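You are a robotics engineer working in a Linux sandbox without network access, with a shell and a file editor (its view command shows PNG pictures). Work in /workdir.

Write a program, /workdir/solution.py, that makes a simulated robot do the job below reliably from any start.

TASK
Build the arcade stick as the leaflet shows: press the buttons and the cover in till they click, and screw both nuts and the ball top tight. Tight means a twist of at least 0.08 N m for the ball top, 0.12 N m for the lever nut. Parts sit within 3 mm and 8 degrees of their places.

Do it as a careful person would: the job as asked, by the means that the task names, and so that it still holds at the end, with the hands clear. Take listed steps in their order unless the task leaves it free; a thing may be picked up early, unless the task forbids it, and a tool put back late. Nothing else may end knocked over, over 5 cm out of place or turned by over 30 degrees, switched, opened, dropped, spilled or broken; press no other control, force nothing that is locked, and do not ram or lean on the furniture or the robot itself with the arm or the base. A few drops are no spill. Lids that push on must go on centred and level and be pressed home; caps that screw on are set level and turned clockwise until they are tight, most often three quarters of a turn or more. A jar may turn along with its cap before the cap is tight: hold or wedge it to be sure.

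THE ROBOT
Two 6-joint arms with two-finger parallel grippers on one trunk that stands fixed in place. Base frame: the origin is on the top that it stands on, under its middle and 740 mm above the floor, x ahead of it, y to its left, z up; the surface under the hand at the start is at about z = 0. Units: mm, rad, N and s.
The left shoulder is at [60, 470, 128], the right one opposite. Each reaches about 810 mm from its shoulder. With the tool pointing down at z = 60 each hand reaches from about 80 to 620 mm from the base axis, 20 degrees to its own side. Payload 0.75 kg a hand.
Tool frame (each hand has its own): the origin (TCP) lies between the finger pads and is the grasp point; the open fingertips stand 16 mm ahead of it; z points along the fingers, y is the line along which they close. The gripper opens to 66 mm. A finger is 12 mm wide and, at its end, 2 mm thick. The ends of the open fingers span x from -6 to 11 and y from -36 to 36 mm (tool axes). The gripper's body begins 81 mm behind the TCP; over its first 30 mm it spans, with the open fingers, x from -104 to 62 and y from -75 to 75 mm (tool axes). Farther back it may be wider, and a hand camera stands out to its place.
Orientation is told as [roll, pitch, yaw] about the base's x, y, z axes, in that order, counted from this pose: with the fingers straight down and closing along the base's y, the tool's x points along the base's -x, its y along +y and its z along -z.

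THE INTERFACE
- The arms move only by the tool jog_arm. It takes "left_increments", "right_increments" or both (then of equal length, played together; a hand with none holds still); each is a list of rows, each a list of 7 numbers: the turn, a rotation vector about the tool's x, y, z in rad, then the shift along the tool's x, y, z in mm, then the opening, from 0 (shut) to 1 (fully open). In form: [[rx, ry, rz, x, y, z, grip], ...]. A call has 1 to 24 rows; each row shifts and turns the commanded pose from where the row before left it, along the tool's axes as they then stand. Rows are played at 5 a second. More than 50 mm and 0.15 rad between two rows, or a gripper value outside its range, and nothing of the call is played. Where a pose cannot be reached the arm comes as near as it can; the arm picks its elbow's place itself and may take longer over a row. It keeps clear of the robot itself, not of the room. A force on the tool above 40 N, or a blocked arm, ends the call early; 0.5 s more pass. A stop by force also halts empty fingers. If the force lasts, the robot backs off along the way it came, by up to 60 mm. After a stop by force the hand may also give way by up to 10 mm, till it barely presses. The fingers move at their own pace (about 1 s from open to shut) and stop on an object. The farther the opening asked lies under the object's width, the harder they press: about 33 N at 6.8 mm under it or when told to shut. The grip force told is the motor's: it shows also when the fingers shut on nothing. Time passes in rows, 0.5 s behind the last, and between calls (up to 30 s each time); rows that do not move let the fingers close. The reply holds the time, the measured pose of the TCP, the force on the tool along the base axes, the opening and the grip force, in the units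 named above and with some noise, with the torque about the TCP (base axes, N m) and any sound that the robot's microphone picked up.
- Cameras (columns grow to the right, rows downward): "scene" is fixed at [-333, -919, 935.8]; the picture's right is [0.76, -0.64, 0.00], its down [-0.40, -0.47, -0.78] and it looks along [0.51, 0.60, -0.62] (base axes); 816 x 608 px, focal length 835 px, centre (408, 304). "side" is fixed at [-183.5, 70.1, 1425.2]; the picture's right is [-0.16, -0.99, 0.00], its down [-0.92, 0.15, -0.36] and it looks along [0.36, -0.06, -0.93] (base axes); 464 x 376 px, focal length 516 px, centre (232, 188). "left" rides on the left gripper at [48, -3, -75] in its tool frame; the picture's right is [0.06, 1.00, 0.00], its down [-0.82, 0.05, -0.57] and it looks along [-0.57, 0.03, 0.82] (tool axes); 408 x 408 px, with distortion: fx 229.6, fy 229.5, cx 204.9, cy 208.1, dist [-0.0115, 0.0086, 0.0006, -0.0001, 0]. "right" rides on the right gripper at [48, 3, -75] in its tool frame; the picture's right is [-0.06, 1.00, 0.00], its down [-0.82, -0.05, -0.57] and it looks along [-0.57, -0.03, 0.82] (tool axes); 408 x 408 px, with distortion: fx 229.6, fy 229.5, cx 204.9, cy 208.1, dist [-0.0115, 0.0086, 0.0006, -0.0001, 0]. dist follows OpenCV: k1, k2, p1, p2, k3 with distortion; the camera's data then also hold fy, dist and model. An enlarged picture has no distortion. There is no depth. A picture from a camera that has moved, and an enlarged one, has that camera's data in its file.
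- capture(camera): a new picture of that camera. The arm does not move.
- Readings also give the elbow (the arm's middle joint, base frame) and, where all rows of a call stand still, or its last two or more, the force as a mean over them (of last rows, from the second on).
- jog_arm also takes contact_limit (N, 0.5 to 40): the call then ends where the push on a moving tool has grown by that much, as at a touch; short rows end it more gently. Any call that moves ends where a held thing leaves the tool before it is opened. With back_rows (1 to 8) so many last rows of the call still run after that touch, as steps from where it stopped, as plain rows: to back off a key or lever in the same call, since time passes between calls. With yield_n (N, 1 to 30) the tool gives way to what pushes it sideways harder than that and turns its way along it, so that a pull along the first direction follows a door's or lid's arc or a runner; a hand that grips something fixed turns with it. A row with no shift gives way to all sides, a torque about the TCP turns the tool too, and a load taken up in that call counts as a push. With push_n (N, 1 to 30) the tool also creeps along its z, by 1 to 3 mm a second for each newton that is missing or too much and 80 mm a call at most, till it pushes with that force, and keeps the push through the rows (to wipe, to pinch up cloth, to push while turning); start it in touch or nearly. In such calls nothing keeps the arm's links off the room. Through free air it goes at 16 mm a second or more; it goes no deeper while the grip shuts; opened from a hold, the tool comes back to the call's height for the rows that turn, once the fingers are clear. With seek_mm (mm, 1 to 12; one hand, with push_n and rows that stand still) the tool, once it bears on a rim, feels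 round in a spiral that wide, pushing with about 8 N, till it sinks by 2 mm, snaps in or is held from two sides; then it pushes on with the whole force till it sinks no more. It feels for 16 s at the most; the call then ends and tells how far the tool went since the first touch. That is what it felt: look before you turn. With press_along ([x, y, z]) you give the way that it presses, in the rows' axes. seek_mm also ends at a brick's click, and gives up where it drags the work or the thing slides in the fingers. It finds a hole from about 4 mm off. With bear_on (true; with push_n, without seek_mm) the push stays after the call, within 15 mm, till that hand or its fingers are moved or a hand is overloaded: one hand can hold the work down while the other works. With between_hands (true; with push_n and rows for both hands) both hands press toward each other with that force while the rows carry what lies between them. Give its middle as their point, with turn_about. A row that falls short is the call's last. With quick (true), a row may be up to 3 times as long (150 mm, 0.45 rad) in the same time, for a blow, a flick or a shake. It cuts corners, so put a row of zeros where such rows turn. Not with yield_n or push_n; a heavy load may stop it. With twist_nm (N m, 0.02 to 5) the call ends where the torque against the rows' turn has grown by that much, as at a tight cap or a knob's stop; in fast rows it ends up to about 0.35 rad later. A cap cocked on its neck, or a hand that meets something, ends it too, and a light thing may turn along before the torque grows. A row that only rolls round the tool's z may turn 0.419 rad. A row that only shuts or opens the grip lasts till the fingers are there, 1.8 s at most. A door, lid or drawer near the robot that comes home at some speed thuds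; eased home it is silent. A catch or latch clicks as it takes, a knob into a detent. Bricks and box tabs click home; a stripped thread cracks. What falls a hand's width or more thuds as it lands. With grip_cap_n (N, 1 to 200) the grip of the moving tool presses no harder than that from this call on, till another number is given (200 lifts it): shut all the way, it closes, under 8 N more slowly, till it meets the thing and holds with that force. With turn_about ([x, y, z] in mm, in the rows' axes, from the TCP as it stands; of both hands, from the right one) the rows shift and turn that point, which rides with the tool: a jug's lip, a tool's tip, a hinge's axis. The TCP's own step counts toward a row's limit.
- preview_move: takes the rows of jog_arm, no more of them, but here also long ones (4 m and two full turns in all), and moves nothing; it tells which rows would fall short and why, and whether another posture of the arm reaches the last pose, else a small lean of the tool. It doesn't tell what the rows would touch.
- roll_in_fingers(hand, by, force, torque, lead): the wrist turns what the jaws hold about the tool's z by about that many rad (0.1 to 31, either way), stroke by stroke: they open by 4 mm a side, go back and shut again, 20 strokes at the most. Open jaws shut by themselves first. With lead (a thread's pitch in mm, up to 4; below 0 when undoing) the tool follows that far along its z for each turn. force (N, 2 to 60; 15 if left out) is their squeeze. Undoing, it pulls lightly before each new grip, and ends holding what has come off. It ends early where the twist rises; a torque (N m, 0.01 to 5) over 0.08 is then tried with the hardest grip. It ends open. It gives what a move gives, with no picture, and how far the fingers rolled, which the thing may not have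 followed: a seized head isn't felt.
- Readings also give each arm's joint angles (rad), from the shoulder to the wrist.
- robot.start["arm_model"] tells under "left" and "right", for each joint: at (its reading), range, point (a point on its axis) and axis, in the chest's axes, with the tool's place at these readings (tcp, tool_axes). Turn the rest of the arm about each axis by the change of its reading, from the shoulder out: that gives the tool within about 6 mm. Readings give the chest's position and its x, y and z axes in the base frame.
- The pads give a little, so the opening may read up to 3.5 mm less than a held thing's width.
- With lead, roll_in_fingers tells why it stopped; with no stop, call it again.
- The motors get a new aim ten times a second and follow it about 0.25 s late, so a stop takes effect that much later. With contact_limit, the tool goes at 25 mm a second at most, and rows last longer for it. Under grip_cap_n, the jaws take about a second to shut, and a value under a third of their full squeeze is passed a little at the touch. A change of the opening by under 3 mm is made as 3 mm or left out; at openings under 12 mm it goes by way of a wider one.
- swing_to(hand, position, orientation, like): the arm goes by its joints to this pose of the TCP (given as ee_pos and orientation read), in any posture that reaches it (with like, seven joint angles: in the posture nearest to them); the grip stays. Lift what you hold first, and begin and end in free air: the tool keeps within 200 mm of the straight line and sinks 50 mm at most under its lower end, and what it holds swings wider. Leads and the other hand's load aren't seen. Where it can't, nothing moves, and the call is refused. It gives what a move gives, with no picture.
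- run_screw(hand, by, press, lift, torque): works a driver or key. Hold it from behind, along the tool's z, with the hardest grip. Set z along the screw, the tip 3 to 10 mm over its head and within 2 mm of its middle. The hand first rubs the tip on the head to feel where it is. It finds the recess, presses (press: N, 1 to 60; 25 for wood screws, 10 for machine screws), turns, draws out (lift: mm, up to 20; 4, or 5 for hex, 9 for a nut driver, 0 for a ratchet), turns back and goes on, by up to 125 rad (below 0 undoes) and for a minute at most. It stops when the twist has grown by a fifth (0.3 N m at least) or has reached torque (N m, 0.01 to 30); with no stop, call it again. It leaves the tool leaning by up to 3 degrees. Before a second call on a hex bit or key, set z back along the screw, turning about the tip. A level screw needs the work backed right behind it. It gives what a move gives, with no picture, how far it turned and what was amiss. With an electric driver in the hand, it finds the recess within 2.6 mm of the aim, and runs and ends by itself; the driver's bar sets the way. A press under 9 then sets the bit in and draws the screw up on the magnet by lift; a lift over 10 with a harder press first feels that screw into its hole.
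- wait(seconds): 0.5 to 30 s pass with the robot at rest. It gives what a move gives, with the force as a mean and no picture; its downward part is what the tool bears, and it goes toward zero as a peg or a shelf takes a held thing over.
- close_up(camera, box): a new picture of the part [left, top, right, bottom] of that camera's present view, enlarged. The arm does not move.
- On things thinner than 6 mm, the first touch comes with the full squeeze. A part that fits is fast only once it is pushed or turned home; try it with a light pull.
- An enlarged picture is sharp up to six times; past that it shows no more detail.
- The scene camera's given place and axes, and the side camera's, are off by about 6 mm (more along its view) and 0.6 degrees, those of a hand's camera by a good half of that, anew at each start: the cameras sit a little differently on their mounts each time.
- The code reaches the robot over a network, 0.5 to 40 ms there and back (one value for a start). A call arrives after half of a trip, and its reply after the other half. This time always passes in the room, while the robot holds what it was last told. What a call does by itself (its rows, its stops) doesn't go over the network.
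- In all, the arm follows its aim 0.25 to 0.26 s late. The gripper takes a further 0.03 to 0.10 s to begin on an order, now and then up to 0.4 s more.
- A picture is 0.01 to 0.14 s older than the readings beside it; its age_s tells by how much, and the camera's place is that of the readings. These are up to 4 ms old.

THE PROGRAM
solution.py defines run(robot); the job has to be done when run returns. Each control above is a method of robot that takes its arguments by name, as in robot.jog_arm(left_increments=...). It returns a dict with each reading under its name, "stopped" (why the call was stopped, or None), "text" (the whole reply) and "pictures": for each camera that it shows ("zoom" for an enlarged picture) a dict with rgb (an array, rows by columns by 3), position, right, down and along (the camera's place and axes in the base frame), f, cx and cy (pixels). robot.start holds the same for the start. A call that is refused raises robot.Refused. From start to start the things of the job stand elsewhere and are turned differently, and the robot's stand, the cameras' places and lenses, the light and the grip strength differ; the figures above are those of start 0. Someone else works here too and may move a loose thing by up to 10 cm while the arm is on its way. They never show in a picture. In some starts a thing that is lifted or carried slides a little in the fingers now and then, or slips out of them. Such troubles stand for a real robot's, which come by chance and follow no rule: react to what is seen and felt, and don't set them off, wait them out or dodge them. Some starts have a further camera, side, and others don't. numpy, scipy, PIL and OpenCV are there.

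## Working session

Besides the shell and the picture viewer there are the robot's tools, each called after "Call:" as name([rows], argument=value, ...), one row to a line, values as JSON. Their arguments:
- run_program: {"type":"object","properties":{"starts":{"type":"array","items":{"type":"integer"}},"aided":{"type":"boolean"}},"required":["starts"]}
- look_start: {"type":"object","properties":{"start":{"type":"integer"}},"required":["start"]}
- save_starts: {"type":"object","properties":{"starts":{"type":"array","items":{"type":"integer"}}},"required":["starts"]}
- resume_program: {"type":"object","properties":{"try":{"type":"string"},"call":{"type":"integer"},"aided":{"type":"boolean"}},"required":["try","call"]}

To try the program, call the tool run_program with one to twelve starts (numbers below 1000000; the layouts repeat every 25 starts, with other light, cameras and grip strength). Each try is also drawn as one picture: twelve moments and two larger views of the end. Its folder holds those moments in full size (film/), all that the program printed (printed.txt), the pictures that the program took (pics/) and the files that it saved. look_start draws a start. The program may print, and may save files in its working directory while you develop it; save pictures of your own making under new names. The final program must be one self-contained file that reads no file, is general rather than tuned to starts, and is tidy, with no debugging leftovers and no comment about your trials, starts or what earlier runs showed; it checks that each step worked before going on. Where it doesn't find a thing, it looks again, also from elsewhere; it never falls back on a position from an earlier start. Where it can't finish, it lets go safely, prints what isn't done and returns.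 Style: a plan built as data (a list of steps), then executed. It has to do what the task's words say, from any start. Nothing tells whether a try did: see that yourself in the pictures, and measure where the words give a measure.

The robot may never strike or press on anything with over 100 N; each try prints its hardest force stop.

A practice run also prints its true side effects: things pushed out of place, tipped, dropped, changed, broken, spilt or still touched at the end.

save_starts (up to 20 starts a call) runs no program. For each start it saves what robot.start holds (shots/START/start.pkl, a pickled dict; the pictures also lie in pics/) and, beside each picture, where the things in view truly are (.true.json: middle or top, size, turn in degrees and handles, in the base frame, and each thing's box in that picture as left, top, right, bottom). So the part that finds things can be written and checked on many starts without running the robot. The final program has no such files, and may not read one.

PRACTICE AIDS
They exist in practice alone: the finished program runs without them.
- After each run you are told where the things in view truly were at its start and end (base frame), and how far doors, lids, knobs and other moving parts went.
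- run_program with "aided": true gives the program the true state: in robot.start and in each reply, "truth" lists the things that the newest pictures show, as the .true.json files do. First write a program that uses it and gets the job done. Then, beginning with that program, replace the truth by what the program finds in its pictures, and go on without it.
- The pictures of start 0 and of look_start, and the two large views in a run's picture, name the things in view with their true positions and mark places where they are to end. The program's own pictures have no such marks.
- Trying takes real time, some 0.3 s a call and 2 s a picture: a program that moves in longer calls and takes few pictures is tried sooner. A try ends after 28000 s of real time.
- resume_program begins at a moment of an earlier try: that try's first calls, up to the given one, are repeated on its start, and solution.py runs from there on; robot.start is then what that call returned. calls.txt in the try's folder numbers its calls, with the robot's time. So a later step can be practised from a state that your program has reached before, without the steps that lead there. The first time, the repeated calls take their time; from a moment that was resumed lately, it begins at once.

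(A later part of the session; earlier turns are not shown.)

```bash
cd /workdir; wc -l src/*.py dev/*.py; ls runs | tail -20
```

```text
   218 src/a_geometry.py
   205 src/b_vision.py
   382 src/c_parts.py
   480 src/d_hand.py
   179 src/e_room.py
   139 src/f_bench.py
   206 src/g_skills.py
   213 src/h_fit.py
   105 src/i_job.py
    20 dev/a1.py
    39 dev/a2.py
    38 dev/a3.py
    21 dev/a4.py
    20 dev/b1.py
    20 dev/d1.py
    22 dev/d2.py
    18 dev/d3.py
    18 dev/d4.py
    33 dev/dbg.py
    24 dev/e1.py
    37 dev/e2.py
    22 dev/e3.py
     4 dev/ed.py
    49 dev/f1.py
    24 dev/full.py
    60 dev/g1.py
    60 dev/g2.py
    17 dev/h1.py
    29 dev/h2.py
    50 dev/harness.py
    13 dev/j1.py
     5 dev/j2.py
     6 dev/k1.py
    70 dev/kin0.py
    39 dev/m1.py
    19 dev/m2.py
    18 dev/mont.py
    29 dev/off.py
    23 dev/p1.py
     7 dev/q1.py
    27 dev/q2.py
    12 dev/q3.py
    15 dev/q4.py
    34 dev/q5.py
    17 dev/q6.py
    24 dev/q7.py
  1906 dev/sol.py
    12 dev/sum.py
    11 dev/t1.py
    32 dev/t2.py
    14 dev/t3.py
    13 dev/t4.py
    12 dev/t5.py
    12 dev/t6.py
    16 dev/t7.py
    17 dev/util.py
    99 dev/vis0.py
    16 dev/x1.py
    42 dev/x2.py
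    21 dev/x3.py
     7 dev/x4.py
    16 dev/x5.py
    11 dev/x6.py
     3 dev/x7.py
    15 dev/x8.py
  5385 total
028_start0
029_start0
030_start0
031_start0
032_start0
033_start0
034_start2
035_start60
035_start65
036_start53
036_start54
036_start56
036_start58
036_start59
036_start61
036_start62
036_start64
037_start0
037_start1
037_start2
```

```bash
cd /workdir; cat src/a_geometry.py src/b_vision.py
```

```text
"""Builds the arcade stick of the leaflet with two arms and their hand cameras.

Each arm first calibrates itself against the case.  Every part is then found, picked, measured
in the fingers, brought to its place on the case as the camera sees it, seated and checked.
Units are mm, rad, N and s; a pose is a 4 x 4 matrix.
"""
import re
from contextlib import suppress
from copy import copy
from dataclasses import dataclass
from functools import cached_property, lru_cache
from itertools import islice, product

import cv2
import numpy as np
from scipy.optimize import least_squares
from scipy.spatial.transform import Rotation

DEG = np.pi / 180
DOWN = np.diag([-1.0, 1.0, -1.0])
UP = np.array([0.0, 0.0, 1.0])


class Trouble(Exception):
    """A step did not work out."""


class CaseLost(Trouble):
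    """The case does not show where it is expected."""


# ---------------------------------------------------------------- poses

def turn(vector):
    return cv2.Rodrigues(np.array(vector, float))[0]


def turn_of(matrix):
    return Rotation.from_matrix(matrix[:3, :3]).as_rotvec()


def pose(rotation, position):
    matrix = np.eye(4)
    matrix[:3, :3], matrix[:3, 3] = rotation, position
    return matrix


def shift(x, y, z):
    return pose(np.eye(3), (x, y, z))


def level(x, y, z, yaw=0.0):
    return pose(turn(UP * yaw), (x, y, z))


def raised(matrix, height):
    return shift(0, 0, height) @ matrix


def twist(step):
    """The pose of a shift (first three numbers) and a rotation vector (last three)."""
    return pose(turn(step[3:]), step[:3])


def twist_of(matrix):
    return np.r_[matrix[:3, 3], turn_of(matrix)]


def inverse(matrix):
    return pose(matrix[:3, :3].T, -matrix[:3, :3].T @ matrix[:3, 3])


def carry(matrix, points):
    return np.asarray(points, float) @ matrix[:3, :3].T + matrix[:3, 3]


def from_axes(axes, position):
    left, _, right = np.linalg.svd(np.array(axes, float).T)
    return pose(left @ right, position)


def tool_pose(position, yaw, pitch=0.0):
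    """Fingers down; the camera looks along yaw, and a positive pitch leans the fingers that way."""
    return pose(turn(UP * yaw) @ turn((0, -pitch, 0)) @ DOWN, position)


def swung(matrix, vector, point):
    """A pose turned by a rotation vector about a point, both given in its own frame."""
    return matrix @ pose(turn(vector), point) @ shift(*np.negative(point))


def turn_between(start, end):
    """The least rotation vector that brings one direction to another."""
    axis = np.cross(start, end)
    return unit(axis) * np.arctan2(length(axis), np.dot(start, end))


def yaw_of(matrix):
    return np.arctan2(-matrix[0, 1], matrix[1, 1])


def tilt_of(matrix):
    return np.arccos(np.clip(matrix[2, 2], -1, 1))


def wrap(angle, period=2 * np.pi):
    return (angle + period / 2) % period - period / 2


def length(vectors):
    return np.linalg.norm(vectors, axis=-1)


def unit(vectors):
    return vectors / (length(vectors)[..., None] + 1e-12)


# ---------------------------------------------------------------- shapes

@dataclass
class Prism:
    """An upright box with rounded corners; a cylinder where the rounding takes the whole width."""
    wide: float
    deep: float
    low: float
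    high: float
    rounding: float = 0.0
    x: float = 0.0
    y: float = 0.0
    bevel: float = 0.0      # of the upper edge

    @property
    def extent(self):
        return np.hypot(abs(self.x) + self.wide / 2, abs(self.y) + self.deep / 2)

    def distance(self, points):
        dx = np.abs(points[..., 0] - self.x) - self.wide / 2 + self.rounding
        dy = np.abs(points[..., 1] - self.y) - self.deep / 2 + self.rounding
        side = np.hypot(np.maximum(dx, 0), np.maximum(dy, 0)) + np.minimum(np.maximum(dx, dy), 0) - self.rounding
        cap = np.maximum(self.low - points[..., 2], points[..., 2] - self.high)
        apart = np.hypot(np.maximum(side, 0), np.maximum(cap, 0)) + np.minimum(np.maximum(side, cap), 0)
        return np.maximum(apart, (side + points[..., 2] - self.high + self.bevel) / np.sqrt(2)) if self.bevel else apart

    def rim(self, z, step, inset=0.0):
        """Rows of point and tangent round the prism at a height, counterclockwise."""
        a, b, r = self.wide / 2 - self.rounding, self.deep / 2 - self.rounding, self.rounding - inset
        rows = []
        for k, (x, y) in enumerate(((a, b), (-a, b), (-a, -b), (a, -b))):
            t = (k + spread(r * np.pi / 2, step)) * np.pi / 2
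            rows.append(np.c_[x + r * np.cos(t), y + r * np.sin(t), 0 * t, -np.sin(t), np.cos(t), 0 * t])
            out = np.array([-np.sin(k * np.pi / 2), np.cos(k * np.pi / 2), 0]) * r
            end = (-x, y, 0) if k % 2 == 0 else (x, -y, 0)
            rows.append(stroke(out + (x, y, 0), out + end, step))
        return np.vstack(rows) + (self.x, self.y, z, 0, 0, 0)

    def edges(self, eye, step):
        rows = [self.rim(self.high, step, self.bevel)]
        if self.bevel:
            rows.append(self.rim(self.high - self.bevel, step))
        if self.high > self.low:
            rows.append(self.rim(self.low, step))
            fine = self.rim(0.0, 0.25)
            facing = np.cross(fine[:, 3:], UP) @ eye > (np.cross(fine[:, 3:], UP) * fine[:, :3]).sum(1)
            for x, y in fine[facing != np.roll(facing, 1), :2]:
                rows.append(stroke((x, y, self.low), (x, y, self.high - self.bevel), step))
        return np.vstack(rows)


@dataclass
class Sphere:
    radius: float
    z: float

    @property
    def high(self):
        return self.z + self.radius

    @property
    def extent(self):
        return self.radius

    def distance(self, points):
        return length(points - UP * self.z) - self.radius

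    def edges(self, eye, step):
        sight = eye - UP * self.z
        ratio = self.radius / length(sight)
        across = unit(np.cross(sight, (0.1, 1.0, 0.2)))
        over = unit(np.cross(sight, across))
        t = 2 * np.pi * spread(2 * np.pi * self.radius, step)[:, None]
        ring = self.radius * np.sqrt(1 - ratio ** 2) * (np.cos(t) * across + np.sin(t) * over)
        return np.c_[UP * self.z + sight * ratio ** 2 + ring, np.cos(t) * over - np.sin(t) * across]


def cylinder(diameter, low, high, x=0.0, y=0.0, bevel=0.0):
    return Prism(diameter, diameter, low, high, diameter / 2, x, y, bevel)


def spread(size, step):
    count = int(size / step + 0.5)
    return (np.arange(count) + 0.5) / max(count, 1)


def stroke(start, end, step):
    start, end = np.array(start, float), np.array(end, float)
    t = spread(length(end - start), step)[:, None]
    return np.c_[start + t * (end - start), 0 * t + unit(end - start)]


def distance_to(solids, points):
    return np.min([solid.distance(points) for solid in solids], axis=0)


def hidden(solids, eye, points):
    """Which points lie behind or in the solids, as seen from the eye."""
    along = np.r_[np.arange(0.0, 12, 0.75), np.arange(12.0, 70, 2)]
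    rays = points[:, None] + along[:, None] * unit(eye - points)[:, None]
    return distance_to(solids, rays).min(1) < -0.15


# ---------------------------------------------------------------- pictures

TONES = np.float32([[1 / 3, 2, -1], [1 / 3, 0, 2], [1 / 3, -2, -1]])    # lightness, warmth and greenness


class View:
    """A picture, its lens, and the pose of its camera."""

    def __init__(self, picture):
        self.rgb = picture["rgb"]
        self.focal = np.array([picture["f"], picture.get("fy", picture["f"])])
        self.centre = np.array([picture["cx"], picture["cy"]]) - 0.5
        self.dist = np.array(picture.get("dist", np.zeros(5)), float)
        self.told = from_axes([picture["right"], picture["down"], picture["along"]], picture["position"])
        self.pose = self.told
        self.joints = None
        self.free = np.ones(self.rgb.shape[:2], np.float32)
        self.smooth = cv2.GaussianBlur(self.rgb.astype(np.float32), (0, 0), 0.6) + 20
        self.tones = np.log(self.smooth) @ TONES

    def pixels(self, points):
        """Where points given in the camera's frame show."""
        flat = points[..., :2] / np.maximum(points[..., 2:], 1)
        x, y = flat[..., :1], flat[..., 1:]
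        r2 = np.minimum(x * x + y * y, 3)
        k1, k2, p1, p2, k3 = self.dist
        skew = np.concatenate([2 * p1 * x * y + p2 * (r2 + 2 * x * x), p1 * (r2 + 2 * y * y) + 2 * p2 * x * y], -1)
        return (flat * (1 + r2 * (k1 + r2 * (k2 + r2 * k3))) + skew) * self.focal + self.centre

    def sample(self, image, pixels, border=cv2.BORDER_REPLICATE):
        grid = np.atleast_3d(pixels.astype(np.float32)).reshape(len(pixels), -1, 2)
        values = cv2.remap(image, grid, None, cv2.INTER_LINEAR, borderMode=border)
        return values.reshape(pixels.shape[:-1] + image.shape[2:])

    def shows(self, points):
        """Which points of the camera's frame are in the picture and not behind the fingers."""
        return (points[..., 2] > 20) & (self.sample(self.free, self.pixels(points), cv2.BORDER_CONSTANT) > 0.99)

    def cover(self, polygon, margin):
        corners = np.round(np.clip(self.pixels(polygon), -4000, 4000)).astype(np.int32)
        cv2.fillPoly(self.free, [corners], 0)
        cv2.polylines(self.free, [corners], True, 0, max(1, int(2 * margin)))


@dataclass
class Fit:
    """A model's pose in the camera's frame, with how well its edges were found."""
    seen: np.ndarray
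    weight: np.ndarray
    matched: int
    tried: int

    @property
    def share(self):
        return self.matched / max(self.tried, 1)

    def certainty(self, shift_floor, turn_floor, scale):
        """The matrix that measures a small change of the pose in spreads, none less than the floors."""
        floor = np.diag(np.repeat([shift_floor, turn_floor], 3) ** 2)
        doubt = np.linalg.inv(self.weight + np.diag([1e-3] * 3 + [10] * 3)) * scale ** 2 + floor
        return np.linalg.cholesky(np.linalg.inv(doubt)).T


def edge_pixels(view, rows, seen):
    """Where rows of point and tangent show, with the normals of their edges in the picture."""
    pixels = view.pixels(carry(seen, rows[:, :3]))
    along = unit(view.pixels(carry(seen, rows[:, :3] + 0.1 * rows[:, 3:6])) - pixels)
    return pixels, along[:, ::-1] * (-1, 1)


def find_edges(view, pixels, normals, contrast, reach):
    """The likeliest edge along each normal: its offset and how far it is to be trusted."""
    offsets = np.arange(-int(4 * reach) - 3, int(4 * reach) + 4) * 0.5
    colours = view.sample(view.smooth, pixels[:, None] + offsets[:, None] * normals[:, None])
    tones = colours / colours.mean(1, keepdims=True) @ TONES
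    change, offsets = tones[:, 2:] - tones[:, :-2], offsets[1:-1]
    strength = np.where(contrast.any(1)[:, None], np.maximum((change * contrast[:, None]).sum(2), 0), length(change))
    peak = (strength[:, 1:-1] >= strength[:, :-2]) & (strength[:, 1:-1] > strength[:, 2:])
    score = (np.minimum(strength, 0.25 + 0.1 * strength) * np.exp(-0.5 * (offsets / reach) ** 2))[:, 1:-1] * peak
    row, best = np.arange(len(pixels)), score.argmax(1)
    before, top, after = (strength[row, best + k] for k in range(3))
    fine = 0.25 * np.clip((before - after) / (before - 2 * top + after - 1e-9), -1, 1)
    return offsets[best + 1] + fine, peak[row, best] * np.clip((top - 0.02) / 0.1, 0, 1)


def fit_edges(view, edges, prior, sigma, reaches, start=None):
    """Moves a model onto the picture's edges.

    edges(seen) gives rows of point, tangent and expected contrast in the model's frame; prior is the
    expected pose in the camera's frame, sigma its spread, and reaches are the search widths in pixels.
    """
    seen = prior if start is None else start
    stiffness = np.diag(1 / np.array(sigma, float) ** 2)
    rows = None
    for stage, reach in enumerate(reaches):
        if stage % 2 == 0:
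            rows = edges(seen)
        if len(rows) < 6:
            return Fit(seen, np.zeros((6, 6)), 0, len(rows))
        points = rows[:, :3]
        pixels, normals = edge_pixels(view, rows, seen)
        offsets, trust = find_edges(view, pixels, normals, rows[:, 6:], reach)
        goals = pixels + offsets[:, None] * normals
        for _ in range(3):
            spots = carry(seen, points)
            miss = ((view.pixels(spots) - goals) * normals).sum(1)
            pull = normals * view.focal / spots[:, 2:]
            pull = np.c_[pull, -(pull * spots[:, :2]).sum(1) / spots[:, 2]] @ seen[:3, :3]
            slope = np.c_[pull, np.cross(points, pull)]
            share = trust / (1 + (3 * miss / reach) ** 2) ** 2 / max(1, reach / 2) ** 2
            weight = slope.T @ (slope * share[:, None])
            gradient = slope.T @ (share * miss) + stiffness @ twist_of(inverse(prior) @ seen)
            seen = seen @ twist(-np.linalg.solve(weight + stiffness, gradient))
    return Fit(seen, weight, int(((trust > 0.15) & (np.abs(miss) < reaches[-1] / 2)).sum()), len(rows))


def with_contrast(rows, contrast=(0.0, 0.0, 0.0)):
    return np.c_[rows, np.tile(contrast, (len(rows), 1))]


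def flatten(view, seen, xs, ys):
    """The picture laid onto the plane z = 0 of a frame: its pixels, and where it is seen."""
    x, y = np.meshgrid(xs, ys)
    points = carry(seen, np.dstack([x, y, 0 * x]))
    return view.pixels(points), (view.shows(points) & (length(points) < 620)).astype(np.float32)


# ---------------------------------------------------------------- the case

CASE_HEIGHT = 50.0
LARGE_HOLES = [(-6, -17), (-6, -58), (35, -5), (35, -46), (76, -5), (76, -46), (117, -12), (117, -53)]
SMALL_HOLES = [(35, 62), (76, 62), (117, 62)]
BOARD_POCKET = Prism(76, 44, 0, 0, 0.01, -82, 62)
LEVER_POCKET = Prism(58, 58, 0, 0, 0.01, -92, -26)
STUDS = [(-92, 14), (-92, -66)]
CASE_BODY = Prism(300, 190, -CASE_HEIGHT, 0, 12)
CASE_SOLIDS = [CASE_BODY] + [cylinder(6.1, 0, 7.4, *stud, bevel=1.05) for stud in STUDS]
OPENINGS = ([cylinder(30.4, 0, 0, *hole) for hole in LARGE_HOLES]
            + [cylinder(24.4, 0, 0, *hole) for hole in SMALL_HOLES] + [BOARD_POCKET, LEVER_POCKET])
STRIPE = [(150, 43.7), (-24.5, 43.7), (-42.8, 19), (-42.8, -58), (-60.5, -74), (-150, -74),
          (-150, -83), (-59.5, -83), (-40.5, -65), (-40.5, 18), (-23.5, 34.8), (150, 34.8)]
LIGHTER, DARKER, LESS_ORANGE = (1.0, 0.0, 0.0), (-1.0, 0.0, 0.0), (-0.4, -0.9, 0.0)
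STRIPE_EDGES = [((148, 43.7), (-22, 43.7), DARKER), ((-22, 34.6), (148, 34.6), LESS_ORANGE),
                ((-61, -74), (-148, -74), DARKER), ((-148, -83.1), (-61, -83.1), LESS_ORANGE),
                ((-40.5, -56), (-40.5, 17), DARKER), ((-42.8, 17), (-42.8, -56), DARKER)]
CASE_EDGES = np.vstack([with_contrast(shape.rim(0, 2.5)) for shape in OPENINGS + [CASE_BODY]]
                       + [with_contrast(stroke((*a, 0), (*b, 0), 2.5), tone) for a, b, tone in STRIPE_EDGES])


def band_pass(image, known):
    def mean(width):
        return cv2.GaussianBlur(image * known, (0, 0), width) / (cv2.GaussianBlur(known, (0, 0), width) + 1e-3)
    return (mean(1) - mean(6)) * known


def case_pattern():
    """How warm the colours of the case's top are, in cells of 2 mm."""
    x, y = np.meshgrid(np.arange(-149.5, 150), np.arange(-94.5, 95))
    warmth = (distance_to(OPENINGS, np.dstack([x, y, 0 * x])) <= 0).astype(np.float32)
    cv2.fillPoly(warmth, [np.round(np.array(STRIPE) + (149.5, 94.5)).astype(np.int32)], 3)
    warmth = cv2.resize(warmth, None, fx=0.5, fy=0.5, interpolation=cv2.INTER_AREA)
    return band_pass(warmth, np.ones_like(warmth))


def search_case(view, seen, reach, yaws):
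    """Rough poses of the case near an expected one, the best match first."""
    pattern = case_pattern()
    found = []
    for yaw in yaws:
        for scale in (-0.06, 0.0, 0.06):
            trial = seen @ level(0, 0, scale * inverse(seen)[2, 3], yaw)
            pixels, known = flatten(view, trial, np.arange(-149.0 - reach, 150 + reach, 2),
                                    np.arange(-94.0 - reach, 95 + reach, 2))
            warmth = np.clip(band_pass(view.sample(view.tones, pixels)[..., 1], known), -0.5, 0.5)
            energy = ((cv2.matchTemplate(warmth ** 2, np.ones_like(pattern), cv2.TM_CCORR) + 5)
                      * (cv2.matchTemplate(known, pattern ** 2, cv2.TM_CCORR) + 50))
            _, score, _, (i, j) = cv2.minMaxLoc(cv2.matchTemplate(warmth, pattern, cv2.TM_CCORR) / np.sqrt(energy))
            found.append((score, trial @ shift(2 * i - reach, 2 * j - reach, 0)))
    return [trial for _, trial in sorted(found, key=lambda entry: -entry[0])]


def unhidden(rows, eye, covers):
    """The rows whose points no cover hides; covers are pairs of a pose and solids."""
    for place, solids in covers:
        into = inverse(place)
        points = carry(into, rows[:, :3])
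        near = np.flatnonzero(distance_to(solids, points) < 70)
        rows = np.delete(rows, near[hidden(solids, carry(into, eye), points[near])], 0)
    return rows


def fit_case(view, prior, sigma, reaches, fitted, covers=()):
    """Fits the case with the parts on it; covers are what else hides it, in its frame."""
    eye = inverse(prior)[:3, 3]
    rows = [CASE_EDGES] + [with_contrast(stud.edges(eye, 1.5)) for stud in CASE_SOLIDS[1:]]
    for thing in fitted:
        own = thing.kind.form.edges(carry(inverse(thing.pose), eye), 4)
        own = np.c_[carry(thing.pose, own[:, :3]), own[:, 3:] @ thing.pose[:3, :3].T]
        rows.append(with_contrast(own[own[:, 2] > 0.5]))
    rows = np.vstack(rows)
    covers = [(np.eye(4), CASE_SOLIDS[1:]), *covers] + [(thing.pose, thing.kind.form.solids) for thing in fitted]
    rows = unhidden(rows[view.shows(carry(prior, rows[:, :3]))], eye, covers)
    return fit_edges(view, lambda seen: rows[view.shows(carry(seen, rows[:, :3]))], prior, sigma, reaches)
```

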